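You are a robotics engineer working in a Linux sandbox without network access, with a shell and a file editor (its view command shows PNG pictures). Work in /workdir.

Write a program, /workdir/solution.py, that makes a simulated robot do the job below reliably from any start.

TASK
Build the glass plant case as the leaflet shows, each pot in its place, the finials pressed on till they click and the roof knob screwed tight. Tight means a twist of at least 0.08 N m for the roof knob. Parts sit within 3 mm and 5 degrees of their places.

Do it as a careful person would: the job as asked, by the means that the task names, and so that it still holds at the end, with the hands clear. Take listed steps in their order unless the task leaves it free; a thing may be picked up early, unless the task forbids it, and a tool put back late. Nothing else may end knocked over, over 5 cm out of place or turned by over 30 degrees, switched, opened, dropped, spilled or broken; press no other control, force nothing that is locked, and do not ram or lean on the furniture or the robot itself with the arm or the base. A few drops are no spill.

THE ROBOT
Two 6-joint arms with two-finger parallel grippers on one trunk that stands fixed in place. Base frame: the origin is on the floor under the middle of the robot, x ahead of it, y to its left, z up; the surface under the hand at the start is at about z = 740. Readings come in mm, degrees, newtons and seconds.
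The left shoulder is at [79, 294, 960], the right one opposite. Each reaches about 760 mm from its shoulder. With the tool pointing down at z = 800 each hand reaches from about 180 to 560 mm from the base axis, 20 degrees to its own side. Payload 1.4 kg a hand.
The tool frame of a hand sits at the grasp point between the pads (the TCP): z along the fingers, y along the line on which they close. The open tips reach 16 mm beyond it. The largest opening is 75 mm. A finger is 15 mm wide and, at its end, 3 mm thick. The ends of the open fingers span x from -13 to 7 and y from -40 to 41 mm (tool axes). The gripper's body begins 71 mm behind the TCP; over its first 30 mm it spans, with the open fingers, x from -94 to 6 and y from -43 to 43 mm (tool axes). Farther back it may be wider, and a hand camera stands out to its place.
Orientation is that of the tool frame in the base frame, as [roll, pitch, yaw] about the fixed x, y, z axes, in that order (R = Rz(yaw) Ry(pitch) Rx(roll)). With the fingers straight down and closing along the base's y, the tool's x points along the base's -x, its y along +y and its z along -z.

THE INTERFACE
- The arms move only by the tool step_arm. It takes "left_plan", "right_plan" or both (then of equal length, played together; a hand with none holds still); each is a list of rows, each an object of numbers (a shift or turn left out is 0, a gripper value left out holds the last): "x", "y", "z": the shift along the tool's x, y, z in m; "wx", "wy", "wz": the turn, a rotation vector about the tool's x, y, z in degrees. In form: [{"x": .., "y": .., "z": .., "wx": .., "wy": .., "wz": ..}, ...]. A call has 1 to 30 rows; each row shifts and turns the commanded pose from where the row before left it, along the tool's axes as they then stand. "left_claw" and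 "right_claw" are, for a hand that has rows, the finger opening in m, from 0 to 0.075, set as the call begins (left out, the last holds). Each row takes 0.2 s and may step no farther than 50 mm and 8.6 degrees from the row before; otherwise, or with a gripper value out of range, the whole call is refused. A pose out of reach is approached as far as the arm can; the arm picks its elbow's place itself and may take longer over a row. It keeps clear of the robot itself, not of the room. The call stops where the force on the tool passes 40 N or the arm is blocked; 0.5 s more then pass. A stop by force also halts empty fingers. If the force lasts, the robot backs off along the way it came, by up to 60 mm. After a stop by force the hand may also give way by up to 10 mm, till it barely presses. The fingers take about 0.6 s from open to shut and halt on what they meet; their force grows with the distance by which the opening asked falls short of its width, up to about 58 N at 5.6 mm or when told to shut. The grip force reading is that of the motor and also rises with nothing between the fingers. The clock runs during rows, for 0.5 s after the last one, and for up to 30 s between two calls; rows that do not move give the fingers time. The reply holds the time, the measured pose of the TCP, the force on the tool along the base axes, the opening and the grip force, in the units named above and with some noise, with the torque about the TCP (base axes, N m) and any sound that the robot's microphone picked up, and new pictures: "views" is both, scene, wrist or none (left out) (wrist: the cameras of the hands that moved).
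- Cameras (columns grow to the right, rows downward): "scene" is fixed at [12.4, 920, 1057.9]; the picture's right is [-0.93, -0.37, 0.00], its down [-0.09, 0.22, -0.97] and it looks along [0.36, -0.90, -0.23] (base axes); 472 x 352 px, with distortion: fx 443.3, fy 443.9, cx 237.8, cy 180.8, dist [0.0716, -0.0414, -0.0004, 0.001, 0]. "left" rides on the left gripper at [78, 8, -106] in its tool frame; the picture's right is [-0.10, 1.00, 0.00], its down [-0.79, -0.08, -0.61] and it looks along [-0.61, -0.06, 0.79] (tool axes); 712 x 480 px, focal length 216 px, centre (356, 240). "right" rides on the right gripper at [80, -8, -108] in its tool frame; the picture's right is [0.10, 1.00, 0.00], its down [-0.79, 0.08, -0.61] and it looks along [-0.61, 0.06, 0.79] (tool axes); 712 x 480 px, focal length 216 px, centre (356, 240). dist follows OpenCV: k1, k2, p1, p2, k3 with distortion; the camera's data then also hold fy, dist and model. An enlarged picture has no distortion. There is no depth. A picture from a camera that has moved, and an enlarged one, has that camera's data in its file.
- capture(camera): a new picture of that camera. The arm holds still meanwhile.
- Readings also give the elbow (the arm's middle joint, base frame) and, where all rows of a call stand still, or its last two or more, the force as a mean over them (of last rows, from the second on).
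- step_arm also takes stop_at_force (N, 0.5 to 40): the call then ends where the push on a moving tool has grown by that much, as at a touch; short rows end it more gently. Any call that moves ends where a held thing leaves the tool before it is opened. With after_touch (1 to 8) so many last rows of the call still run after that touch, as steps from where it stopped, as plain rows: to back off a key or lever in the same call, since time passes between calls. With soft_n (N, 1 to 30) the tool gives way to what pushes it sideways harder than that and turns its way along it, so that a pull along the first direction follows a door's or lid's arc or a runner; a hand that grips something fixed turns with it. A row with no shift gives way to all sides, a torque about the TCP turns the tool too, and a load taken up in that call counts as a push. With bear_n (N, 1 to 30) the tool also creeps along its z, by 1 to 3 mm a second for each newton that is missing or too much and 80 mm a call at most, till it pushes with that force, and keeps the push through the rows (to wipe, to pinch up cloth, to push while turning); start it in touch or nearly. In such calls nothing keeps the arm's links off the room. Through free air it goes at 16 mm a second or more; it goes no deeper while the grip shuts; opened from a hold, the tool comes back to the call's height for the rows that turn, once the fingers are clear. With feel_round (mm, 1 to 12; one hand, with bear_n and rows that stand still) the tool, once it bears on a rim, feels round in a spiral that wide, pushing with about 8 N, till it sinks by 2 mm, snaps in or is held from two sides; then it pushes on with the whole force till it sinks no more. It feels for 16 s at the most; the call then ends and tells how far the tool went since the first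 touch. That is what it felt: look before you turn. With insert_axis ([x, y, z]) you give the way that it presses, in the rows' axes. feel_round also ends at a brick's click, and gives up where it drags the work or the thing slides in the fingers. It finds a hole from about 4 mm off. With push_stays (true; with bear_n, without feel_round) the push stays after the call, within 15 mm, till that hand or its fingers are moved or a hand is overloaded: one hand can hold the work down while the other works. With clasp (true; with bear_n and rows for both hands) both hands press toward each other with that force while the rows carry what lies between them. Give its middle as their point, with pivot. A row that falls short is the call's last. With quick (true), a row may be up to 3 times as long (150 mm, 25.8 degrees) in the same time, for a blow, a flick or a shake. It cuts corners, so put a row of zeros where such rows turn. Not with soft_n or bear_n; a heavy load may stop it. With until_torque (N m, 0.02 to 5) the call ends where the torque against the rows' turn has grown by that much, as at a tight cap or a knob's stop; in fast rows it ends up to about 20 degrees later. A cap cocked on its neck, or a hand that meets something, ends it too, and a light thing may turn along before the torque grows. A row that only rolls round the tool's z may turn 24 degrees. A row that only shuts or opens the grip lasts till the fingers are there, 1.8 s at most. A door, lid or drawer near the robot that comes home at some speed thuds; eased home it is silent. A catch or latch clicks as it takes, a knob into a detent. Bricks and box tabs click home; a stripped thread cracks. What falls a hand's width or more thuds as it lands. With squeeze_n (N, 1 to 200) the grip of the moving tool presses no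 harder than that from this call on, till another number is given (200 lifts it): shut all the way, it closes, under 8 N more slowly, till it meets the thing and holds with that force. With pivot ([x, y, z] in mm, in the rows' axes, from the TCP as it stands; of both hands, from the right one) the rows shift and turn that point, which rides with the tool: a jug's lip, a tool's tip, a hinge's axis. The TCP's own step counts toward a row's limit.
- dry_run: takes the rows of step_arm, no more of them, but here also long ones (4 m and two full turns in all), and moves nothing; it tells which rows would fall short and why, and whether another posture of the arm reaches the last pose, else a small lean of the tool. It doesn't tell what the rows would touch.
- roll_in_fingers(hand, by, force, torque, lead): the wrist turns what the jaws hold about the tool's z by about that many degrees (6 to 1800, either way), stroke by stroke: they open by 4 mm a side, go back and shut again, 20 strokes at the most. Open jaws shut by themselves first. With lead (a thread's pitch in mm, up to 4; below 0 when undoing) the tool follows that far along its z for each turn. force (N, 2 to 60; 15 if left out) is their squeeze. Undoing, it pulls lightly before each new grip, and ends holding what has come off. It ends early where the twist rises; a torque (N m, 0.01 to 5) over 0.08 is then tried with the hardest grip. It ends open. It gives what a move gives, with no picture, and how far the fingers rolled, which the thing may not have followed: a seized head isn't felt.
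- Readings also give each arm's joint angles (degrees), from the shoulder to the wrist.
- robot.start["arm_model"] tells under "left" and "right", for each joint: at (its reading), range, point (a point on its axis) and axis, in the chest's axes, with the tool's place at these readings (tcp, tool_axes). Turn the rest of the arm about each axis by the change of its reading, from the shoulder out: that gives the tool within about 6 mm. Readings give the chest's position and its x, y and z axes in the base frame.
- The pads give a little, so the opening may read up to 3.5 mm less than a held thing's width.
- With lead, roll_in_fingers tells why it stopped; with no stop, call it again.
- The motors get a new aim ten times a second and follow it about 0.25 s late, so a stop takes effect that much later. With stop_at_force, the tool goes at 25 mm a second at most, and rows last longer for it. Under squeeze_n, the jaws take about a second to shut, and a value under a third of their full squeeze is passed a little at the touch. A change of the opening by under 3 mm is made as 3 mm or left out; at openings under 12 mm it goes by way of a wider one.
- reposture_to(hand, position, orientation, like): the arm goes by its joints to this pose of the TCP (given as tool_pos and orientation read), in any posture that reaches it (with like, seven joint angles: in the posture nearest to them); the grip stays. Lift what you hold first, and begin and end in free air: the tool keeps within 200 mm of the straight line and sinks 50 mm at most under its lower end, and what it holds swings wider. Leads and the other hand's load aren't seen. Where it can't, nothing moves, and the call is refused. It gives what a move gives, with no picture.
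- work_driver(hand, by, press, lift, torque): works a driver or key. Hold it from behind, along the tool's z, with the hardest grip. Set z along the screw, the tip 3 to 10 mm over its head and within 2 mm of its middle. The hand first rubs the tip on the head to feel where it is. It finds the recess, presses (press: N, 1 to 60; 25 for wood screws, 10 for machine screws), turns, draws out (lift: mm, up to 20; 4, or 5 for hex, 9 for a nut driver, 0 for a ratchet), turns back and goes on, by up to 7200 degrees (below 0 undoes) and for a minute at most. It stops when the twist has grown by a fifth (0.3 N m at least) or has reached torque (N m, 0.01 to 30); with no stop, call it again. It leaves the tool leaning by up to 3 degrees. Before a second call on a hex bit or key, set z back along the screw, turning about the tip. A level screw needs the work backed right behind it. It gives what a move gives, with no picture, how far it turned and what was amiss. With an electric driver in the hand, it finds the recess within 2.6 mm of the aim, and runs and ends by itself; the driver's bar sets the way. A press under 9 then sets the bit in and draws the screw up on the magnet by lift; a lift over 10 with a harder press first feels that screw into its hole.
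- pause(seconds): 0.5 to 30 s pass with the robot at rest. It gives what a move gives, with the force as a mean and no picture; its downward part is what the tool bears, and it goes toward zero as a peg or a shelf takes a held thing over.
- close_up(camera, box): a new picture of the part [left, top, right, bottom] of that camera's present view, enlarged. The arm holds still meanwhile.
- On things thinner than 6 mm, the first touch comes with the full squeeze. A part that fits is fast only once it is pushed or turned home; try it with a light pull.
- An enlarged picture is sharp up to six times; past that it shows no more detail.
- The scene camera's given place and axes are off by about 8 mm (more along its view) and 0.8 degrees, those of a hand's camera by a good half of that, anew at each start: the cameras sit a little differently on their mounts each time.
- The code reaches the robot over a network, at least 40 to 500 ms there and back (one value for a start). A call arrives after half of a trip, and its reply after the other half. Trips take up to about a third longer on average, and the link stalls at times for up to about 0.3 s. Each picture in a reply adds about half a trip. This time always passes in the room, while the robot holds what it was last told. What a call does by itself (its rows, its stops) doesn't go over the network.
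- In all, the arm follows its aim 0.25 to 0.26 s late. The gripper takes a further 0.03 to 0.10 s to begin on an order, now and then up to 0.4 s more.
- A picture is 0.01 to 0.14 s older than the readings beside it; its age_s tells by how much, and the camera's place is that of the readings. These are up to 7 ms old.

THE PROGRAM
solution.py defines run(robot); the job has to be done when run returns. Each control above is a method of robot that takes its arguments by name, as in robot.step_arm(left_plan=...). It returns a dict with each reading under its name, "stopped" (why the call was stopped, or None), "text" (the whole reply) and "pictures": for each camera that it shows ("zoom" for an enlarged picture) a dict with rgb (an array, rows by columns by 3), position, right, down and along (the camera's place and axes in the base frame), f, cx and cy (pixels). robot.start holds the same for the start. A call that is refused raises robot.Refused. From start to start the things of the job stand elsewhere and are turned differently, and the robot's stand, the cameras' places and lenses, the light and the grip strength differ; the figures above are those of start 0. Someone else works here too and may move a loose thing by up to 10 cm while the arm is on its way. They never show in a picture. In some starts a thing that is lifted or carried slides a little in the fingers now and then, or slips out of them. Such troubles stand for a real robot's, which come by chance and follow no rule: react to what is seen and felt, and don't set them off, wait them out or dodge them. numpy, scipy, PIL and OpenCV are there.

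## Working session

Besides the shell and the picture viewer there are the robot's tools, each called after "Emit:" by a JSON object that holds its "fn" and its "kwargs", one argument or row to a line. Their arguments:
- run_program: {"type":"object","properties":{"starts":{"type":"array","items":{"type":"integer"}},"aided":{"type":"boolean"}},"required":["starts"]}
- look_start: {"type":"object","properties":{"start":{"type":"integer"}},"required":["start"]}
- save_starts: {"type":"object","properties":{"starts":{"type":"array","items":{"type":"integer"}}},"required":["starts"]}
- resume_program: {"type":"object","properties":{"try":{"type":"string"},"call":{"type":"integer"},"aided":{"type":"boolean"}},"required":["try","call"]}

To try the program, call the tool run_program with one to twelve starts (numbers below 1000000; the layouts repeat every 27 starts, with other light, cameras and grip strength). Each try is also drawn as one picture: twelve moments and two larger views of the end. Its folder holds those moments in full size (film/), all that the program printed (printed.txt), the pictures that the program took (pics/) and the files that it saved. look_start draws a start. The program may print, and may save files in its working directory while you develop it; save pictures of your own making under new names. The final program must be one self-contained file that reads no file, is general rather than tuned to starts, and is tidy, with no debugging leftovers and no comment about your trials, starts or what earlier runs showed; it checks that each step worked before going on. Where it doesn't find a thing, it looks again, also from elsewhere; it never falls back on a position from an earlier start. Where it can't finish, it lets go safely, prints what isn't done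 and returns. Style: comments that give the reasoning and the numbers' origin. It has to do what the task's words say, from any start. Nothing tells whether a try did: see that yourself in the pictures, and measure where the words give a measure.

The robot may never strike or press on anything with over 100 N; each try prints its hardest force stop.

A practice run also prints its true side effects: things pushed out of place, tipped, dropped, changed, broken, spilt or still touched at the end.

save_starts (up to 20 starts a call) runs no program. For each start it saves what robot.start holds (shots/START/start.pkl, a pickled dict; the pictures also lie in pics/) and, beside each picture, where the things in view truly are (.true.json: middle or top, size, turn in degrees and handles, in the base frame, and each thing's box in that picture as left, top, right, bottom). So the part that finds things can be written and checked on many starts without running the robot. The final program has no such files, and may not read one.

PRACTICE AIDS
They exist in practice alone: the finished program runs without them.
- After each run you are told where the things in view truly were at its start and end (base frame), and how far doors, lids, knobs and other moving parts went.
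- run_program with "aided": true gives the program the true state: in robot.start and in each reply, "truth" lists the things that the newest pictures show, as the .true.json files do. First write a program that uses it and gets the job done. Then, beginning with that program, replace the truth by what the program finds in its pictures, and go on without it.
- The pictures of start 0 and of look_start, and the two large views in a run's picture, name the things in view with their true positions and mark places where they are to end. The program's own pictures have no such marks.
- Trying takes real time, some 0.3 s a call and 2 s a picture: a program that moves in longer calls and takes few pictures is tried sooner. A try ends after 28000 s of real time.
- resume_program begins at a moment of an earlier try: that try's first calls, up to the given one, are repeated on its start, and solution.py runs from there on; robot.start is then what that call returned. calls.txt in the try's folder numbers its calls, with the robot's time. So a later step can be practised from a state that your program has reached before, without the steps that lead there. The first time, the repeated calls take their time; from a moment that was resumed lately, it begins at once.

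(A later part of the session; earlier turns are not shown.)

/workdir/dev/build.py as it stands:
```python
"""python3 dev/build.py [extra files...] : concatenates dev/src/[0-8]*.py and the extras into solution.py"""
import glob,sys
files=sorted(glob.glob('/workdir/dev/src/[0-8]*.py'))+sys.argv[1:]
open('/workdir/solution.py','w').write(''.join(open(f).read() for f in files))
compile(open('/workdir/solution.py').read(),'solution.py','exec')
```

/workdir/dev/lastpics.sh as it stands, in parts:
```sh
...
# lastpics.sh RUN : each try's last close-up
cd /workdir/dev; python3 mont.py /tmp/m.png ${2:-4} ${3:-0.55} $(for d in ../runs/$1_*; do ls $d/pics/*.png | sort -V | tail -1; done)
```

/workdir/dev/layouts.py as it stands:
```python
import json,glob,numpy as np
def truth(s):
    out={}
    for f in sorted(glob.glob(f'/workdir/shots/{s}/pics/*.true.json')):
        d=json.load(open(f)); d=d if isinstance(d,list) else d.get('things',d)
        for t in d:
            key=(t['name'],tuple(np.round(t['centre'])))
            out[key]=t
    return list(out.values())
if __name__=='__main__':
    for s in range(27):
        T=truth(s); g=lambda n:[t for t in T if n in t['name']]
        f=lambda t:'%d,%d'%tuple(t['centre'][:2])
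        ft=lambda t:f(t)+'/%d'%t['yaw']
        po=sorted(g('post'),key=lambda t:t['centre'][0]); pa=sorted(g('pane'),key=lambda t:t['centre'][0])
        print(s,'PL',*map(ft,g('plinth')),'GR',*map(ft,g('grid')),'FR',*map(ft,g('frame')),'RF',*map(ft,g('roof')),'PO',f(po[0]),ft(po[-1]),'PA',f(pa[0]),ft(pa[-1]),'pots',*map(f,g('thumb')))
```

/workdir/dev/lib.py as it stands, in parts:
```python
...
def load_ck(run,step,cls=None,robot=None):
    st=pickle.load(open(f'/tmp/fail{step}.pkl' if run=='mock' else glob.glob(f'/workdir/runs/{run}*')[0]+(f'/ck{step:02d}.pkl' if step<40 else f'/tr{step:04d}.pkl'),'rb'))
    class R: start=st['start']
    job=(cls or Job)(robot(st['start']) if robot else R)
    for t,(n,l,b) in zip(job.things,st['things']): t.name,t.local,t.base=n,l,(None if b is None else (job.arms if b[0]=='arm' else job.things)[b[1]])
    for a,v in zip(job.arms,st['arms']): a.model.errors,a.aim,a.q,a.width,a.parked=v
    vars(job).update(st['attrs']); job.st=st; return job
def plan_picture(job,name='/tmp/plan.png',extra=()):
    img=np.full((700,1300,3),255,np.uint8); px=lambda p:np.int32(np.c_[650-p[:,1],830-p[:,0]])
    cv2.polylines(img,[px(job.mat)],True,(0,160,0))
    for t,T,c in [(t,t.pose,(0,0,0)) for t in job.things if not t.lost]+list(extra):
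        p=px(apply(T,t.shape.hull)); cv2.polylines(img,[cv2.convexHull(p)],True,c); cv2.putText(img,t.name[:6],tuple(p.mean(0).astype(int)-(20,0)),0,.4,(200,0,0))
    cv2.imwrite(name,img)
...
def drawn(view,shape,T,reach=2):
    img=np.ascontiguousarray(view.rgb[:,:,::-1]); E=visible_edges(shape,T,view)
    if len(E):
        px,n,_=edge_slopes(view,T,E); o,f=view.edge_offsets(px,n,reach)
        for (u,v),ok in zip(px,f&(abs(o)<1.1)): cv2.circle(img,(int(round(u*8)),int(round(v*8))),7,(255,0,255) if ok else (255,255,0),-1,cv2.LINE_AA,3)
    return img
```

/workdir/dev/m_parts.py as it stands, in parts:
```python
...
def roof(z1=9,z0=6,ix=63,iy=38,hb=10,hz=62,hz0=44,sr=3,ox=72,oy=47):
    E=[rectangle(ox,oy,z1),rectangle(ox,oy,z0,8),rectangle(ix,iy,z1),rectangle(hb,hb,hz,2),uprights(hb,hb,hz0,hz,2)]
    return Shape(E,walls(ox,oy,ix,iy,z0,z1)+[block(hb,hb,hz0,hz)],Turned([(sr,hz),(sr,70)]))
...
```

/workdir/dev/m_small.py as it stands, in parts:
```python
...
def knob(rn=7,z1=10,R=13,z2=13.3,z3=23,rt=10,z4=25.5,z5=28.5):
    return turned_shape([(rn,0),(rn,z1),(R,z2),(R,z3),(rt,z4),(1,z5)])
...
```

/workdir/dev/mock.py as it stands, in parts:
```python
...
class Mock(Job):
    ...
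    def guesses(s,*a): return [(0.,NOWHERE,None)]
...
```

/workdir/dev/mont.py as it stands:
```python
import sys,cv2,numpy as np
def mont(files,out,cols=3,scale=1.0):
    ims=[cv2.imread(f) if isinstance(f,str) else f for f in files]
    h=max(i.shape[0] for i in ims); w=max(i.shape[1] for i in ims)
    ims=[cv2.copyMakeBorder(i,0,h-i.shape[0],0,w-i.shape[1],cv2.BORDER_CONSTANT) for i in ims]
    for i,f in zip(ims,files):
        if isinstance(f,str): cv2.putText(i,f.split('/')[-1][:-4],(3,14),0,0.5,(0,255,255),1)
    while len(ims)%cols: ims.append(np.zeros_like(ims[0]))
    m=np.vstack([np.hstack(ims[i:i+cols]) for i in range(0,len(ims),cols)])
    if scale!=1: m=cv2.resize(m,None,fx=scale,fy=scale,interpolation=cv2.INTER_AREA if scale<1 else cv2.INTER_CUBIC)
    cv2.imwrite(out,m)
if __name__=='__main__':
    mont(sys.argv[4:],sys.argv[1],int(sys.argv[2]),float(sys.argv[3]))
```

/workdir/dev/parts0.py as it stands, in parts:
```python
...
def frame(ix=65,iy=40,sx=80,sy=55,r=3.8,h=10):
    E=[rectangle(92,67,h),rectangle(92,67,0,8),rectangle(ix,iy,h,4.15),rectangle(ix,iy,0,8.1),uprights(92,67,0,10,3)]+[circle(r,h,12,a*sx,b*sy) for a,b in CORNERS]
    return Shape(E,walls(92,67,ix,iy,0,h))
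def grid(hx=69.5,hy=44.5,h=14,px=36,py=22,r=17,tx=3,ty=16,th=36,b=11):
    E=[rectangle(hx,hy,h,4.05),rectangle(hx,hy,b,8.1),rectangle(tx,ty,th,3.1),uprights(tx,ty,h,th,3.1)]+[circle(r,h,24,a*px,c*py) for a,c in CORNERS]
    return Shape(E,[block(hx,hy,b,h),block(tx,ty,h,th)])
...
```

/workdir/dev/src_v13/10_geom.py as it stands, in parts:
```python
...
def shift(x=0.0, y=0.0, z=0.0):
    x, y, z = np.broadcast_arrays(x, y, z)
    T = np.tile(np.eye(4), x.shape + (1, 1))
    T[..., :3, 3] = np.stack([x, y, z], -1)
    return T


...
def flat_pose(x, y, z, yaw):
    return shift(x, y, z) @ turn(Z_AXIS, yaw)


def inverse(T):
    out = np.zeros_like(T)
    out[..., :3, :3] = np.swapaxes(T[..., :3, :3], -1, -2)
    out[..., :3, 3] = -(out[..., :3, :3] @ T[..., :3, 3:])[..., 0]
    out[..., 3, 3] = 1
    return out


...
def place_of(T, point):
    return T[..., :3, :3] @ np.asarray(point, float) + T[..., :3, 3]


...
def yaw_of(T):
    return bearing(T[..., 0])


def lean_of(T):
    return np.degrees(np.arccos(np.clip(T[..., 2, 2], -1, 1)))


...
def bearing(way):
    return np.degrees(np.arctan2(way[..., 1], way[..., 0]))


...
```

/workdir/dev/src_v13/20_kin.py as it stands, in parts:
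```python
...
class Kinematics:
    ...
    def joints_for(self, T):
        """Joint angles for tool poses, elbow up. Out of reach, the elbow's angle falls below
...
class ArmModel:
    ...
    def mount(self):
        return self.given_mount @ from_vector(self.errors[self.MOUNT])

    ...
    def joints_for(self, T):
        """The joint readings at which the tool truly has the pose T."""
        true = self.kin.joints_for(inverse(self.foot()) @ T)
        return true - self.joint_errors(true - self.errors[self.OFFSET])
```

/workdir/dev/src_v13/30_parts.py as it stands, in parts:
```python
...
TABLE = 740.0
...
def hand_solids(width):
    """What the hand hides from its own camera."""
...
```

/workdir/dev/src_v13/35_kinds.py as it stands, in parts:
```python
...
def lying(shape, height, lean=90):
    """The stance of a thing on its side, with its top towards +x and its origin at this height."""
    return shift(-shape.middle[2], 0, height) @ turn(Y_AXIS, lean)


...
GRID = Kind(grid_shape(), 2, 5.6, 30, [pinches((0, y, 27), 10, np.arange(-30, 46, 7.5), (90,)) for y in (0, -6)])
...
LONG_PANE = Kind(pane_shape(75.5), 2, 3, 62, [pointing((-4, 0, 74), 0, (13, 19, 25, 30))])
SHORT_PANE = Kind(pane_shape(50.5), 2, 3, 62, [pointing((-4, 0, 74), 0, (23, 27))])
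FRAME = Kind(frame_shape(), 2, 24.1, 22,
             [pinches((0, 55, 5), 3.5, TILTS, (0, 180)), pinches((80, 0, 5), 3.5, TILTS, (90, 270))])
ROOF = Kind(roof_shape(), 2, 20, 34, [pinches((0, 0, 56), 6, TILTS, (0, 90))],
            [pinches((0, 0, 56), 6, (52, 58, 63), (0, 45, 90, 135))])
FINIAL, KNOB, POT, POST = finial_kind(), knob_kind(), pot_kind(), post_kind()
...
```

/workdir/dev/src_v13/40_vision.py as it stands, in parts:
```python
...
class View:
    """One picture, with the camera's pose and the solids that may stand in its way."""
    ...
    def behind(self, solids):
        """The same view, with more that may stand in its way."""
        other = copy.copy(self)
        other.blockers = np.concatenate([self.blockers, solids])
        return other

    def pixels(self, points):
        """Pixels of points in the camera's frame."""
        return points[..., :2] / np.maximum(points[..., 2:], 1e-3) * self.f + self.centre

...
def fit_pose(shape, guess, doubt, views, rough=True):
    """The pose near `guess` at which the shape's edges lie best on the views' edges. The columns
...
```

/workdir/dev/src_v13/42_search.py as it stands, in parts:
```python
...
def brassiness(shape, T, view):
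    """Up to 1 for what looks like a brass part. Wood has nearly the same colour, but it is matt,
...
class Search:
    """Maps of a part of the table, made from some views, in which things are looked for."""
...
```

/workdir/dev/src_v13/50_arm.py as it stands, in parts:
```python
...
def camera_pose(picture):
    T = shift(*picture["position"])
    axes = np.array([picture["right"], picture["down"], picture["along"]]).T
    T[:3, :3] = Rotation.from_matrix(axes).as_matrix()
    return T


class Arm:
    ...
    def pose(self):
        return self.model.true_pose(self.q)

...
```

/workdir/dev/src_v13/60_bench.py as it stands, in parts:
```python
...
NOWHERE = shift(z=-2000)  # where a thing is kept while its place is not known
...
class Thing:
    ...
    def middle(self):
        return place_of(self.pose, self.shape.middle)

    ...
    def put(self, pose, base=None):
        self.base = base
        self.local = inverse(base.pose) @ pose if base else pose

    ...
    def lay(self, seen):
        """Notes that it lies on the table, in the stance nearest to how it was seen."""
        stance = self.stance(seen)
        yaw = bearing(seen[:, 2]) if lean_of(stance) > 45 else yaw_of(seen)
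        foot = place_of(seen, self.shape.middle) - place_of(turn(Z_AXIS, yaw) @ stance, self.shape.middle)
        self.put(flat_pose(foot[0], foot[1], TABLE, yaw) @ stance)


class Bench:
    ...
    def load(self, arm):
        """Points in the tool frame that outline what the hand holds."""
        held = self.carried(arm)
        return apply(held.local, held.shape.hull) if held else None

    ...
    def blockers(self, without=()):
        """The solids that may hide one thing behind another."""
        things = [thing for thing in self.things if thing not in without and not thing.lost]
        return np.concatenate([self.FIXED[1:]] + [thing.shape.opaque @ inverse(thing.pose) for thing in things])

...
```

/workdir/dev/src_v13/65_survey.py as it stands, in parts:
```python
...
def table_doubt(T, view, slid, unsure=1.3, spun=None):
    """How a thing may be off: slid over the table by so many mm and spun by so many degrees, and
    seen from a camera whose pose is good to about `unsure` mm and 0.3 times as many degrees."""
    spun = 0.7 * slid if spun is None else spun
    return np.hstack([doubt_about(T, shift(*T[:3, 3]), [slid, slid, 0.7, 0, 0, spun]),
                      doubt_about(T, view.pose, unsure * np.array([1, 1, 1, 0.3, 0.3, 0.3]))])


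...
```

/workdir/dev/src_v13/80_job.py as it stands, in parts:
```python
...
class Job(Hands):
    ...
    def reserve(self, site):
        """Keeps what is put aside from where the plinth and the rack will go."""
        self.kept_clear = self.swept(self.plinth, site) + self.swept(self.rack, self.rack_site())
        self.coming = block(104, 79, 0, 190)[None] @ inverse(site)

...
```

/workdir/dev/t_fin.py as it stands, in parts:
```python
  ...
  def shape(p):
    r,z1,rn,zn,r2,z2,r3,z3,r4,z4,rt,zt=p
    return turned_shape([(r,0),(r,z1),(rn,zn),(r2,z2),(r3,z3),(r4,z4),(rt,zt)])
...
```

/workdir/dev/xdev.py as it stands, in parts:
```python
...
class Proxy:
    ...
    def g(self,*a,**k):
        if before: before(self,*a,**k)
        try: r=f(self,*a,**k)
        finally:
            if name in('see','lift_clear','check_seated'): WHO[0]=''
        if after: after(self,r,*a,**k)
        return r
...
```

```bash
cd /workdir/dev && python3 build.py && cat > fin.py <<'E'
"""helpers: set a job to a later state"""
def built(job,x,y,yaw,upto):
    p=job.plinth; p.put(flat_pose(x,y,TABLE,yaw)); job.reserve(p.pose); job.front=1 if p.pose[0,1]>0 else -1
    job.grid.put(job.seats[GRID].pose,p)
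    XY={"orange": (-36, 22), "blue": (36, 22), "yellow": (-36, -22), "white": (36, -22)}
    for i,c in enumerate(XY):
        if upto>3+i: next(t for t in job.pots if c in t.name).put(p.pose@shift(job.front*XY[c][0],job.front*XY[c][1],6),p)
    if upto>11:
        for t,s in zip(job.posts,job.sockets): t.put(s.pose,p)
        for t,s in zip(job.panes,job.grooves[SHORT_PANE]+job.grooves[LONG_PANE]): t.put(s.pose,p)
        job.frame.put(job.seats[FRAME].pose,p)
    if upto>21:
        for t,s in zip(job.finials,job.pins): t.put(s.pose,p)
    if upto>22: job.roof.put(job.seats[ROOF].pose,p)
E
cat > /tmp/a.py <<'E'
from lib import *
exec(open('fin.py').read())
import mock
def pic(run,n,job,hand,width=50):
    d=glob.glob(f'/workdir/runs/{run}*')[0]+f'/pics/{n}_zoom'
    p=json.load(open(d+'.json')); p['rgb']=np.ascontiguousarray(cv2.imread(d+'.png')[:,:,::-1])
    arm=job.arms[hand=='right']; arm.q=arm.kin.joints_for(camera_pose(p)@inverse(arm.model.given_mount))
    return View(p,arm.pose@arm.model.mount(),hand_solids(width)@inverse(arm.pose))
E
sed -i '/^import mock/d' /tmp/a.py; cp /tmp/a.py pics_.py
cat > /tmp/b.py <<'E'
from pics_ import *
job=load_ck('074_start187',1); print([t.middle.round() for t in job.finials],job.knob.middle.round(),'easel',job.easel.pose[:3,3],yaw_of(job.easel.pose),job.mat)
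built(job,387,150,-90,20)
for n in (625,629):
    v=pic('073_start187',n,job,'right'); f=job.finials[0]; f.put(NOWHERE)
    s=Search([v],4,(640,50),(160,160)); g=job.guesses(f,s,FINIAL.stances,4)[0]; f.lay(g[1]); print(n,g[0],f.middle,bearing(f.pose[:,2]))
pickle.dump(f.pose,open('/tmp/f187.pkl','wb'))
plan_picture(job,'/tmp/p187.png')
job=load_ck('074_start180',1); print('easel',job.easel.pose[:3,3],yaw_of(job.easel.pose))
built(job,378,73,-2,23); out=[]
for n,h in ((714,'right'),(718,'right'),(721,'right'),(725,'left'),(735,'right'),(743,'right')):
    v=pic('073_start180',n,job,h); f=job.knob; f.put(NOWHERE)
    s=Search([v],4,(600,100),(160,160)); g=job.guesses(f,s,KNOB.stances,4)[0]; f.lay(g[1]); print(n,g[0],f.middle,bearing(f.pose[:,2]),lean_of(g[1]))
    out.append(drawn(v,KNOB.shape,g[1]))
    if n==714: pickle.dump(f.pose,open('/tmp/k180.pkl','wb'))
plan_picture(job,'/tmp/p180.png')
cv2.imwrite('/tmp/m.png',np.hstack([cv2.resize(cv2.imread('/tmp/p%d.png'%n),None,fx=.6,fy=.6,interpolation=cv2.INTER_AREA) for n in (187,180)]))
E
PYTHONPATH=. python3 /tmp/b.py; for n in 714 716 718 721 725 728 732 735; do cut -c1-50 ../runs/073_start180/pics/${n}_zoom.json; echo; done
```

```text
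{"position": [478.7, -135.6, 959.6], "right": [0.7

{"position": [431.7, -92.8, 831.3], "right": [-0.2

{"position": [477.5, -138.2, 959.8], "right": [0.7

{"position": [465.3, -21.8, 973.6], "right": [0.65

{"position": [523.1, -165.0, 963.5], "right": [-0.

{"position": [467.6, -18.3, 972.2], "right": [0.64

{"position": [502.9, 74.3, 826.9], "right": [0.885

{"position": [484.9, -10.5, 975.9], "right": [0.84
Traceback (most recent call last):
  File "/tmp/b.py", line 1, in <module>
    from pics_ import *
  File "/workdir/dev/pics_.py", line 1, in <module>
    from lib import *
  File "/workdir/dev/lib.py", line 5, in <module>
    for f in sorted(glob.glob('/workdir/dev/src/[0-8]*.py')): exec(compile(open(f).read(),f,'exec'))
                                                              ~~~~^^^^^^^^^^^^^^^^^^^^^^^^^^^^^^^^^^
  File "/workdir/dev/src/00_head.py", line 8, in <module>
    import cv2
ModuleNotFoundError: No module named 'cv2'
```

View /tmp/m.png

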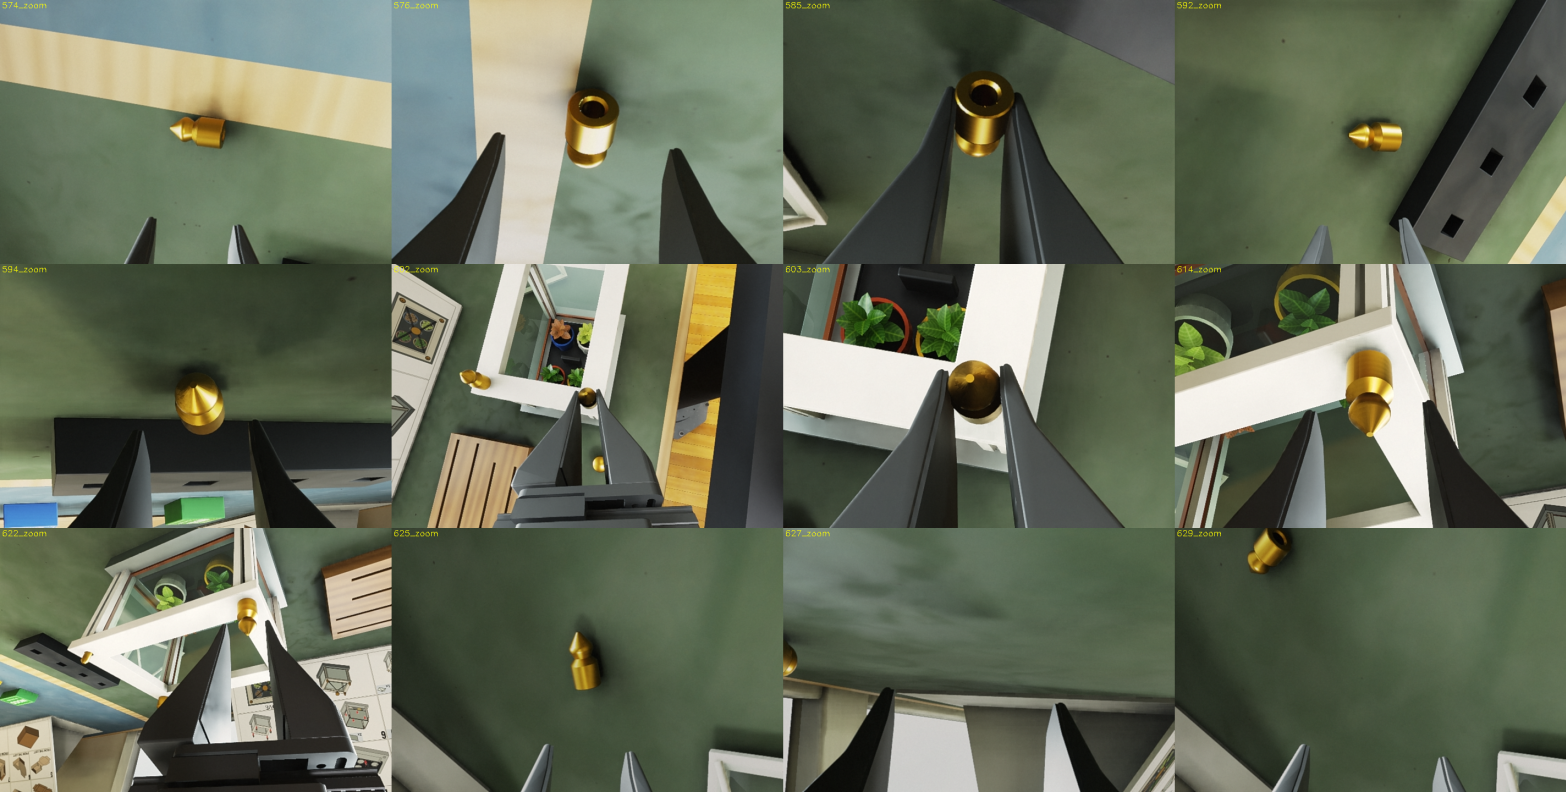

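```bash
cd /workdir/dev && sed -i "s/(725,'left')/(725,'right')/" /tmp/b.py && cp /tmp/b.py b_.py && python3 b_.py
```

```text
[array([ 344., -283.,  747.]), array([263.,  52., 747.]), array([ 616., -294.,  747.]), array([679., -77., 747.])] [301. 313. 755.] easel [651.57 293.33 740.  ] -3.1962882744918235 [[ 836.  632.]
 [ 832.  632.]
 [ 632.  628.]
 [ 316.  620.]
 [ 204.  616.]
 [ 204.  552.]
 [ 208.  408.]
 [ 212.  276.]
 [ 228. -240.]
 [ 232. -308.]
 [ 252. -308.]
 [ 592. -304.]
 [ 836. -288.]]
625 0.859299216707587 [678.54 -78.47 747.3 ] -50.37534203089285
629 0.679215538996056 [758.67 -89.78 747.3 ] 61.18749689139048
easel [641.68  -3.66 740.  ] -2.2662837417867303
714 0.5736547023939023 [577.63 -56.44 752.9 ] 112.61285932510953 90.29863821562996
718 0.5169192771831034 [577.13 -56.51 752.9 ] 113.28516513597187 90.35250389654784
721 0.4389377340506298 [577.98 -67.86 754.65] 0.0 0.9400505179981965
725 0.8013722050369448 [577.37 -52.6  752.9 ] 122.41052569077463 89.75906284748602
735 0.45367794066122724 [576.86 -53.54 752.9 ] 59.49338773127823 90.06847397592976
743 0.46200673895660865 [575.94 -54.53 752.9 ] 116.43062754179248 90.07248211223566
```

View /tmp/m.png

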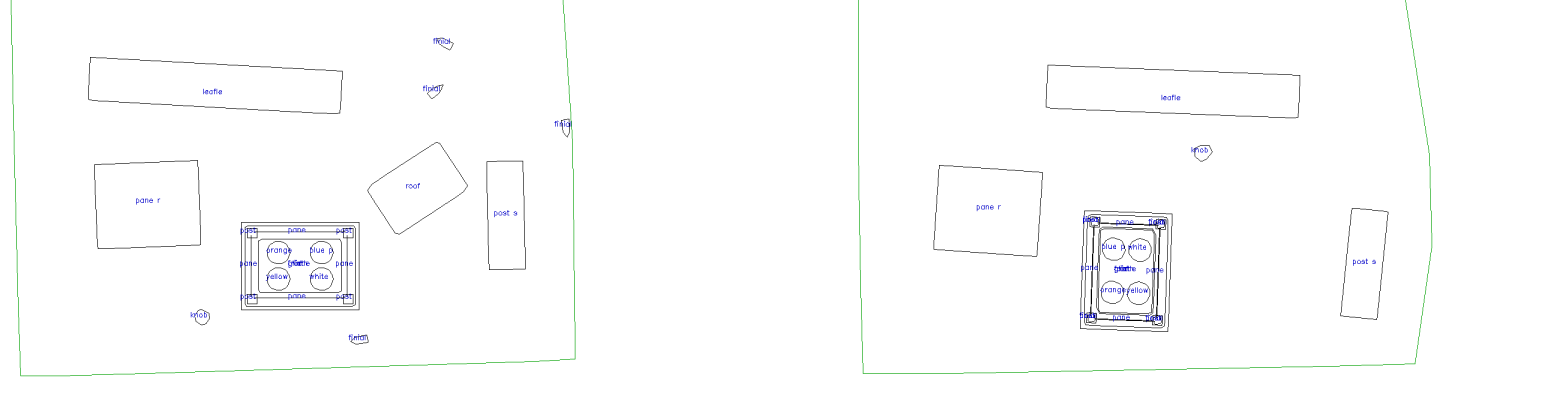

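```bash
cd /workdir/dev && cat src/40_vision.py && cat > b_.py <<'E'
from pics_ import *
job=load_ck('074_start180',1); built(job,378,73,-2,23); out=[]
T0=flat_pose(577.3,-54,740,116)@KNOB.stances[1]
for n in (714,716,721,725,732,735,743,750):
    v=pic('073_start180',n,job,'right',54); f=job.knob; f.put(NOWHERE); v=v.behind(job.blockers())
    fit=fit_pose(KNOB.shape,T0,table_doubt(T0,v,4,3,8),[v])
    free=fit_pose(KNOB.shape,T0,np.hstack([table_doubt(T0,v,4,3,8),np.diag([0,0,2,10,10,0])]),[v])
    print(n,'%.2f n%d su%.1f'%(fit.share,fit.count,fit.surprise),'brassy %.2f'%brassiness(KNOB.shape,fit.pose,v),place_of(fit.pose,KNOB.shape.middle),'| free %.2f su%.1f lean %.0f'%(free.share,free.surprise,lean_of(free.pose)))
    im=drawn(v,KNOB.shape,fit.pose); c=v.project(place_of(fit.pose,KNOB.shape.middle)[None])[0].astype(int) if hasattr(v,'project') else None
    r=130 if n in(716,732) else 75; im=cv2.copyMakeBorder(im,200,200,200,200,0); im=im[c[1]+200-r:c[1]+200+r,c[0]+200-r:c[0]+200+r]
    out.append(cv2.resize(np.uint8(255*(im/255.)**.6),(380,380),interpolation=cv2.INTER_CUBIC))
cv2.imwrite('/tmp/m.png',np.vstack([np.hstack(out[:4]),np.hstack(out[4:])]))
E
python3 b_.py
```

```text
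# ---------------------------------------------------------------------------------------------
# Seeing: a part is found by laying its edges on the edges of a picture
# ---------------------------------------------------------------------------------------------

DIRECTIONS = 8  # edge directions told apart in the coarse search


class View:
    """One picture, with the camera's pose and the solids that may stand in its way."""

    def __init__(self, picture, pose, blockers=()):
        self.rgb = picture["rgb"]
        self.f = picture["f"]
        self.centre = np.array([picture["cx"], picture["cy"]]) - 0.5  # pixel 0 spans 0 to 1
        self.size = np.array(self.rgb.shape[1::-1])
        self.pose, self.eye = pose, pose[:3, 3]
        self.blockers = np.reshape(blockers, (-1, PLANES, 4))
        # The root evens out the contrast between dark and light parts.
        smooth = cv2.GaussianBlur(16 * np.sqrt(self.rgb.astype(np.float32) + 8), (0, 0), 0.9)
        dx, dy = (cv2.Sobel(smooth, -1, *order, scale=0.125) for order in ((1, 0), (0, 1)))
        # Most pixels show no edge, so the median gradient is the camera's grain.
        grain = np.median(np.sqrt((dx[::4, ::4] ** 2 + dy[::4, ::4] ** 2).sum(-1)))
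        self.faint = max(2.2 * grain, 1.5)
        # A dozen views are kept at once, so their maps are packed into small integers.
        self.gradients = [np.int16(128 * d) for d in (dx, dy)]
        self.distances = np.uint8([16 * np.sqrt(np.minimum(d, 250)) + 0.5 for d in self.distance_maps(dx, dy)])
        # Where the picture is burnt out, white on white shows no edge.
        grey = self.rgb.mean(2, dtype=np.float32)
        self.glare = cv2.erode(grey, np.ones((7, 7))) > max(0.92 * np.percentile(grey[::4, ::4], 99), 180)

    def distance_maps(self, dx, dy):
        """For each direction, the pixels to the nearest edge that runs about that way."""
        is_edge = cv2.Canny(np.int16(8 * dx), np.int16(8 * dy), 8 * self.faint, 14 * self.faint, L2gradient=True) > 0
        rows, columns = np.nonzero(is_edge)
        gx, gy = dx[rows, columns], dy[rows, columns]
        angle = 0.5 * np.arctan2(2 * (gx * gy).sum(1), (gx * gx - gy * gy).sum(1)) + np.pi / 2
        for k in range(DIRECTIONS):
            off = (angle / np.pi * DIRECTIONS - k + DIRECTIONS / 2) % DIRECTIONS
            near = np.abs(off - DIRECTIONS / 2) < 0.95
            image = np.ones(is_edge.shape, np.uint8)
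            image[rows[near], columns[near]] = 0
            yield cv2.distanceTransform(image, cv2.DIST_L2, 3)

    def behind(self, solids):
        """The same view, with more that may stand in its way."""
        other = copy.copy(self)
        other.blockers = np.concatenate([self.blockers, solids])
        return other

    def pixels(self, points):
        """Pixels of points in the camera's frame."""
        return points[..., :2] / np.maximum(points[..., 2:], 1e-3) * self.f + self.centre

    def inside(self, pixels, border=3):
        return ((pixels > border) & (pixels < self.size - 1 - border)).all(-1)

    def shows(self, points):
        """Which points are in the picture and not hidden. The blockers are grown a little, since
        they are only known to a millimetre or so."""
        local = apply(inverse(self.pose), points)
        shown = self.inside(self.pixels(local)) & (local[:, 2] > 20)
        shown[shown] = ~hidden(self.blockers, self.eye, points[shown], 0.8)
        return shown

    def colours(self, points):
        """Red, green and blue at those of the points that the picture shows."""
        shown = self.shows(points)
        columns, rows = self.pixels(apply(inverse(self.pose), points[shown])).round().astype(int).T
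        return shown, self.rgb[rows, columns] + 6.0  # so that black counts as grey

    def trace(self, T, edges):
        """Camera coordinates, pixels and picture directions of the edges of a part at T."""
        seen_from = inverse(self.pose) @ T
        points = apply(seen_from, edges[:, :3])
        along = edges[:, 3:] @ np.swapaxes(seen_from[..., :3, :3], -1, -2)
        across = along[..., :2] * points[..., 2:] - points[..., :2] * along[..., 2:]
        return points, self.pixels(points), across

    def edge_distance(self, pixels, directions):
        angle = np.arctan2(directions[..., 1], directions[..., 0])
        k = np.round(angle / np.pi * DIRECTIONS).astype(int) % DIRECTIONS
        at = np.clip(pixels + 0.5, 0, self.size - 1).astype(int)
        return (self.distances[k, at[..., 1], at[..., 0]] / np.float32(16)) ** 2

    def edge_offsets(self, pixels, normals, reach):
        """For each sample, the sub-pixel way along its normal to the likeliest edge, and whether
        there is one."""
        steps = np.arange(-reach - 1, reach + 1.1, 0.5)
        at = (pixels[:, None] + steps[:, None] * normals[:, None]).astype(np.float32)
        dx, dy = (cv2.remap(d, at, None, cv2.INTER_CUBIC) / 128 for d in self.gradients)
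        nx, ny = normals[:, 0, None, None], normals[:, 1, None, None]
        across, along = norm(dx * nx + dy * ny, axis=2), norm(dx * ny - dy * nx, axis=2)
        before, here, after = across[:, :-2], across[:, 1:-1], across[:, 2:]
        peak = (here >= before) & (here > after) & (here > self.faint) & (here > 1.7 * along[:, 1:-1])
        liking = peak * here / (here + 3 * self.faint) * np.exp(-1.5 * (steps[1:-1] / reach) ** 2)
        row, best = np.arange(len(pixels)), liking.argmax(1)
        a, b, c = before[row, best], here[row, best], after[row, best]
        return steps[best + 1] + 0.25 * (a - c) / np.minimum(a - 2 * b + c, -1e-6), peak[row, best]


def visible_edges(shape, T, view):
    """The edge samples of a shape at T which this view should show."""
    edges = shape.edges_from(place_of(inverse(T), view.eye))
    points, _, across = view.trace(T, edges)
    edges = edges[norm(across, axis=1) > 0.2 * points[:, 2]]  # not those seen end on
    return edges[view.shows(apply(T, edges[:, :3]))]


def doubt_about(T, frame, spreads):
    """Columns of small motions of the pose T, in its own axes, for independent shifts along and
    turns about the axes of another frame."""
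    relative = inverse(T) @ frame
    R, p = relative[:3, :3], relative[:3, 3]
    columns = np.zeros((6, 6))
    columns[:3, :3] = columns[3:, 3:] = R
    columns[:3, 3:] = np.radians(np.cross(p, R.T).T)
    return columns * spreads


def support(view, poses, edges, slack):
    """For each pose, the share of the samples that have an edge within about `slack` mm."""
    points, pixels, across = view.trace(poses, edges)
    allowed = np.maximum(slack * view.f / np.maximum(points[..., 2], 20), 1.8)
    near = np.maximum(1 - (view.edge_distance(pixels, across) / allowed) ** 2, 0)
    return np.where(view.inside(pixels) & (points[..., 2] > 20), near, 0.2).mean(-1)


def thinned(rows, count):
    return rows[np.linspace(0, len(rows) - 1, min(count, len(rows))).astype(int)]


def edge_slopes(view, T, edges):
    """Pixels and normals of edge samples, and how a small motion of T moves them along the normal."""
    points, pixels, across = view.trace(T, edges)
    normals = unit(np.c_[-across[:, 1], across[:, 0]])
    pull = np.c_[normals, -(normals * points[:, :2]).sum(1) / points[:, 2]] * view.f / points[:, 2:]
    pull = pull @ view.pose[:3, :3].T @ T[:3, :3]
    return pixels, normals, np.c_[pull, np.radians(np.cross(edges[:, :3], pull))]


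def settle_roughly(shape, guess, root, views):
    """Random search with a shrinking tolerance, so that no nearby wrong edge holds the fit.
    A pose is guess @ from_vector(root @ u), with u of unit spread. Gives the best few u."""
    sets = [(view, thinned(visible_edges(shape, guess, view), 110)) for view in views]
    sets = [(view, edges) for view, edges in sets if len(edges) > 5]
    if not sets:
        return np.zeros((1, 6))
    moves = np.vstack([edge_slopes(view, guess, edges)[2] @ root * view.trace(guess, edges)[0][:, 2:]
                       / view.f for view, edges in sets])  # mm per unit of u
    stiffness = moves.T @ moves / len(moves)
    slack = max(0.6 * np.sqrt(np.trace(stiffness)), 0.6)
    rng = np.random.default_rng(0)
    u = np.vstack([np.zeros(6), 1.2 * rng.standard_normal((900, 6))])
    while True:
        poses = guess @ from_vector(u @ root.T)
        score = sum(len(edges) * support(view, poses, edges, slack) for view, edges in sets)
        u = u[np.argsort(0.004 * (u ** 2).sum(1) - score / len(moves))]
        if slack <= 0.6:
            return u[:1]
        slack = max(0.55 * slack, 0.6)
        step = np.linalg.cholesky(np.linalg.inv(8 * stiffness / slack ** 2 + 3 * np.eye(6)))
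        u = np.vstack([u[:25], np.repeat(u[:25], 16, 0) + rng.standard_normal((400, 6)) @ step.T])


class Fit:
    """A fitted pose. `share` of the visible edge samples (`count` of them) lie on picture edges;
    `information` is what the pictures alone tell about the pose, `spread` what doubt is left."""

    def __init__(self, pose, share=0.0, count=0, information=None, spread=None, surprise=0.0):
        self.pose, self.share, self.count = pose, share, count
        self.information, self.spread, self.surprise = information, spread, surprise

    def good(self, share=0.5, count=25):
        return self.share >= share and self.count >= count and self.surprise < 5


def fit_pose(shape, guess, doubt, views, rough=True):
    """The pose near `guess` at which the shape's edges lie best on the views' edges. The columns
    of `doubt` say how the guess may be wrong."""
    root = np.linalg.cholesky(doubt @ doubt.T + 1e-6 * np.eye(6))
    u = settle_roughly(shape, guess, root, views)[0] if rough else np.zeros(6)
    for reach in (5, 3.5, 2.5, 2):
        T = guess @ from_vector(root @ u)
        matches, total = [], 0
        for view in views:
            edges = visible_edges(shape, T, view)
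            if len(edges):
                pixels, normals, _ = edge_slopes(view, T, edges)
                offsets, found = view.edge_offsets(pixels, normals, reach)
                matches.append((view, edges[found], (pixels + offsets[:, None] * normals)[found]))
                total += (found | ~view.glare[tuple(pixels.round().astype(int).T[::-1])]).sum()
        if sum(len(edges) for _, edges, _ in matches) < 6:
            return Fit(guess)
        for _ in range(3):
            T = guess @ from_vector(root @ u)
            misses, slopes = [], []
            for view, edges, targets in matches:
                pixels, normals, slope = edge_slopes(view, T, edges)
                misses.append(((pixels - targets) * normals).sum(1))
                slopes.append(slope)
            miss, slope = np.concatenate(misses), np.vstack(slopes)
            # Neighbouring samples err together, so each counts as good to only 1.2 pixels.
            weight = 1 / (1 + (miss / (0.3 * reach)) ** 2) / 1.2 ** 2
            information = slope.T @ (slope * weight[:, None])
            stiffness = root.T @ information @ root + np.eye(6)
            u = u - np.linalg.solve(stiffness, root.T @ slope.T @ (weight * miss) + u)
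    count = int((np.abs(miss) < 1.1).sum())
    spread = np.sqrt(np.diag(root @ np.linalg.inv(stiffness) @ root.T))
    return Fit(guess @ from_vector(root @ u), count / total, count, information, spread, norm(u))
714 0.53 n53 su1.4 brassy 1.00 [577.38 -56.71 757.15] | free 0.63 su1.5 lean 103Traceback (most recent call last):
  File "/workdir/dev/b_.py", line 10, in <module>
    r=130 if n in(716,732) else 75; im=cv2.copyMakeBorder(im,200,200,200,200,0); im=im[c[1]+200-r:c[1]+200+r,c[0]+200-r:c[0]+200+r]
                                                                                       ~^^^
TypeError: 'NoneType' object is not subscriptable
```

View /tmp/m.png

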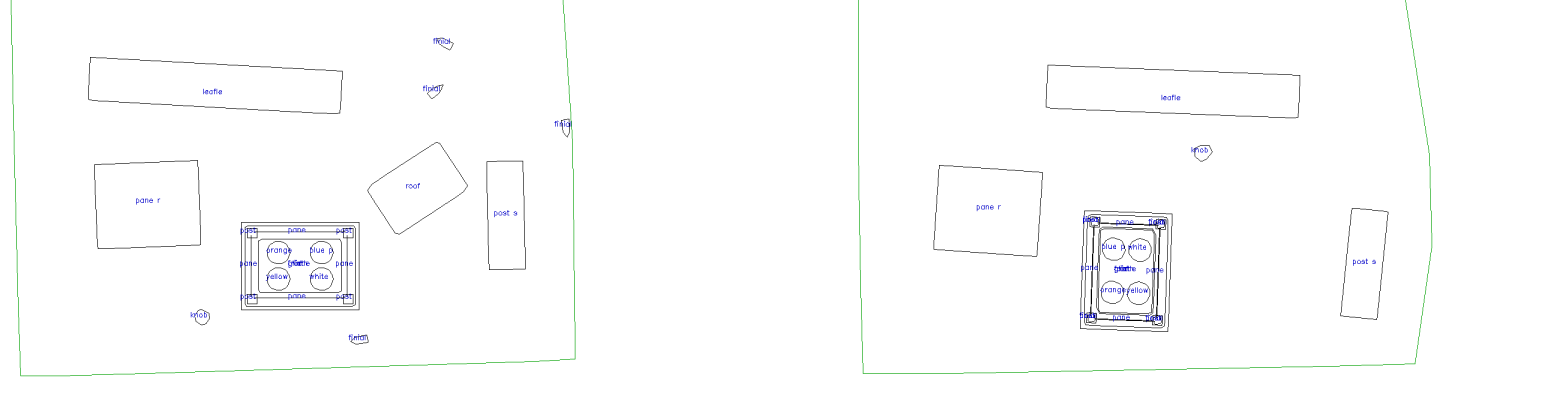

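```bash
cd /workdir/dev && cat > b_.py <<'E'
from pics_ import *
job=load_ck('074_start180',1); built(job,378,73,-2,23); out=[]
for st in (KNOB.stances[1],lying(KNOB.shape,6.4,66)):
  for n in (714,716,721,725,732,735,743,750):
    v=pic('073_start180',n,job,'right',54); f=job.knob; f.put(NOWHERE); v=v.behind(job.blockers())
    fits=[]
    for yaw in (100,115,130):
        T0=flat_pose(577.3,-54,740,yaw)@st
        fits.append(fit_pose(KNOB.shape,T0,table_doubt(T0,v,4,3,8),[v]))
    fit=max(fits,key=lambda f:f.share); T0=fit.pose
    free=fit_pose(KNOB.shape,T0,np.hstack([table_doubt(T0,v,4,3,8),np.diag([0,0,2,10,10,0])]),[v])
    print(n,'%.2f n%d su%.1f'%(fit.share,fit.count,fit.surprise),'brassy %.2f'%brassiness(KNOB.shape,fit.pose,v),place_of(fit.pose,KNOB.shape.middle),'%.0f | free %.2f su%.1f lean %.0f'%(bearing(fit.pose[:,2]),free.share,free.surprise,lean_of(free.pose)))
    im=drawn(v,KNOB.shape,fit.pose); c=v.pixels(place_of(inverse(v.pose)@fit.pose,KNOB.shape.middle)).astype(int)
    r=130 if n in(716,732) else 75; im=cv2.copyMakeBorder(im,200,200,200,200,0); im=im[c[1]+200-r:c[1]+200+r,c[0]+200-r:c[0]+200+r]
    if n in (714,716,721,732): out.append(cv2.resize(np.uint8(255*(im/255.)**.6),(340,340),interpolation=cv2.INTER_CUBIC))
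cv2.imwrite('/tmp/m.png',np.vstack([np.hstack(out[:4]),np.hstack(out[4:])]))
E
python3 b_.py && grep -n "def turned_shape" -A22 src/30_parts.py src/10_geom.py | cut -d- -f3- | head -40
```

```text
714 0.55 n55 su1.7 brassy 1.00 [577.78 -56.32 756.1 ] 111 | free 0.67 su1.4 lean 103
716 0.33 n34 su2.0 brassy 1.00 [579.47 -52.44 753.36] 113 | free 0.51 su2.7 lean 71
721 0.52 n63 su3.1 brassy 1.00 [582.87 -69.16 749.32] 103 | free 0.54 su0.5 lean 90
725 0.82 n98 su1.1 brassy 1.00 [577.34 -52.66 751.37] 122 | free 0.85 su0.3 lean 87
732 0.00 n0 su0.0 brassy 0.12 [577.3 -54.  752.9] 100 | free 0.00 su0.0 lean 90Traceback (most recent call last):
  File "/workdir/dev/b_.py", line 15, in <module>
    if n in (714,716,721,732): out.append(cv2.resize(np.uint8(255*(im/255.)**.6),(340,340),interpolation=cv2.INTER_CUBIC))
                                          ~~~~~~~~~~^^^^^^^^^^^^^^^^^^^^^^^^^^^^^^^^^^^^^^^^^^^^^^^^^^^^^^^^^^^^^^^^^^^^^
cv2.error: OpenCV(4.12.0) /io/opencv/modules/imgproc/src/resize.cpp:4208: error: (-215:Assertion failed) !ssize.empty() in function 'resize'
```

View /tmp/m.png

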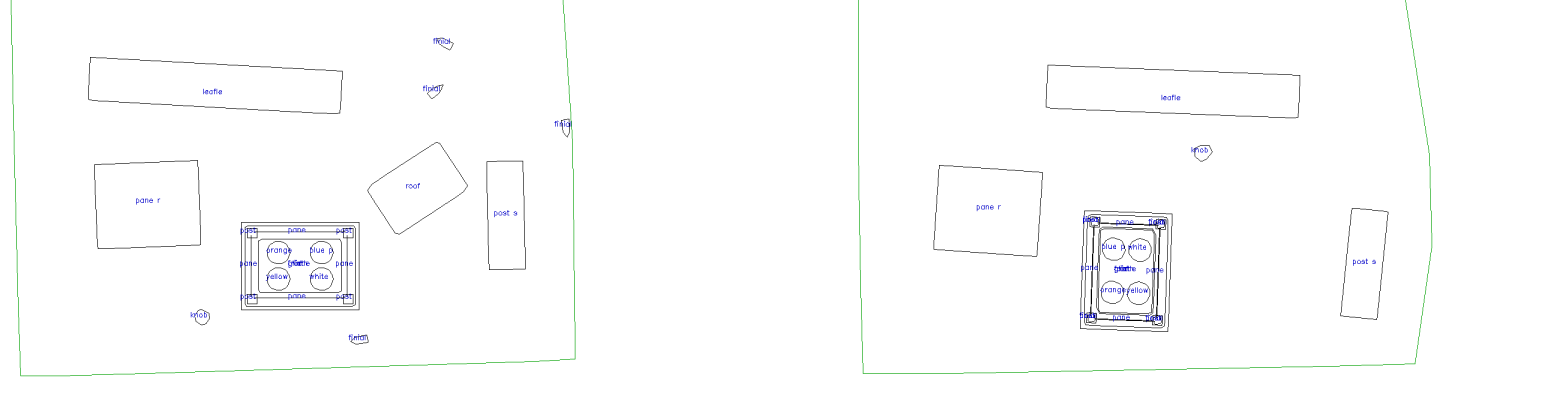

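```bash
cd /workdir/dev && sed -i "s/v=pic('073_start180',n,job,'right',54)/v=pic('073_start180',n,job,'left' if n in(721,728,730,732,735,747) else 'right',54)/" b_.py && python3 b_.py && grep -n "def turned_shape" -A22 src/30_parts.py src/10_geom.py | cut -d- -f3- | head -40
```

```text
714 0.55 n55 su1.7 brassy 1.00 [577.78 -56.32 756.1 ] 111 | free 0.67 su1.4 lean 103
716 0.33 n34 su2.0 brassy 1.00 [579.47 -52.44 753.36] 113 | free 0.51 su2.7 lean 71
721 0.53 n70 su3.2 brassy 1.00 [580.61 -51.1  745.61] 130 | free 0.55 su0.6 lean 88
725 0.82 n98 su1.1 brassy 1.00 [577.34 -52.66 751.37] 122 | free 0.85 su0.3 lean 87
732 0.77 n63 su1.6 brassy 1.00 [578.75 -60.09 750.95] 108 | free 0.69 su1.2 lean 81
735 0.00 n0 su0.0 brassy 0.12 [577.3 -54.  752.9] 100 | free 0.00 su0.0 lean 90
743 0.59 n59 su2.5 brassy 1.00 [575.48 -54.87 758.3 ] 116 | free 0.69 su1.4 lean 103
750 0.87 n104 su1.2 brassy 1.00 [577.31 -53.05 751.25] 122 | free 0.85 su0.1 lean 91
714 0.88 n119 su2.8 brassy 1.00 [579.91 -54.19 751.7 ] 135 | free 0.89 su0.0 lean 67
716 0.81 n92 su2.9 brassy 1.00 [578.91 -53.13 753.35] 134 | free 0.78 su0.0 lean 67
721 0.95 n99 su4.7 brassy 1.00 [580.   -51.37 749.64] 134 | free 0.93 su0.1 lean 67
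725 0.85 n98 su1.1 brassy 1.00 [577.49 -52.02 750.45] 135 | free 0.85 su0.2 lean 67
732 0.92 n59 su0.6 brassy 1.00 [577.43 -53.58 752.19] 129 | free 0.97 su0.2 lean 68
735 0.00 n0 su0.0 brassy 0.12 [577.52 -55.25 752.36] 100 | free 0.00 su0.0 lean 66
743 0.88 n120 su2.8 brassy 1.00 [578.48 -51.95 751.88] 135 | free 0.90 su0.1 lean 67
750 0.89 n103 su1.2 brassy 1.00 [577.48 -52.39 750.28] 135 | free 0.88 su0.1 lean 67
src/30_parts.py:123:def turned_shape(profile):
    solids = [cone(*a, *b) for a, b in zip(profile, profile[1:]) if a[1] < b[1]]
    return Shape([], solids, Turned([(0, 0), *profile, (0, profile[-1][1])], 1.0))


SLOTS = (-54, -18, 18, 54)  # in the rack: two for the short panes, then two for the long ones


def rack_shape():
    slots = [rectangle(52.5 if y < 0 else 77.5, 2.1, 25, y=y) for y in SLOTS]
    return Shape(slab_edges(86, 70, 0, 25) + slots, [block(86, 70, 0, 25)])


def stand_shape():
    return Shape(slab_edges(90, 30, 0, 22), [block(90, 30, 0, 22)])


def easel_shape():
    """The leaflet's board, which leans back by 30 degrees."""
    edges = [line((0, -210, 3), (0, 210, 3), 14)] + [line((0, y, 3), (75, y, 133)) for y in (210, -210)]
    body = solid([[-0.866, 0, 0.5, -1.5], [0, 1, 0, -210], [0, -1, 0, -210], [0, 0, 1, -265],
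                  [1, 0, 0, -190], [0, 0, -1, 0]])
    return Shape(edges, [body])
```

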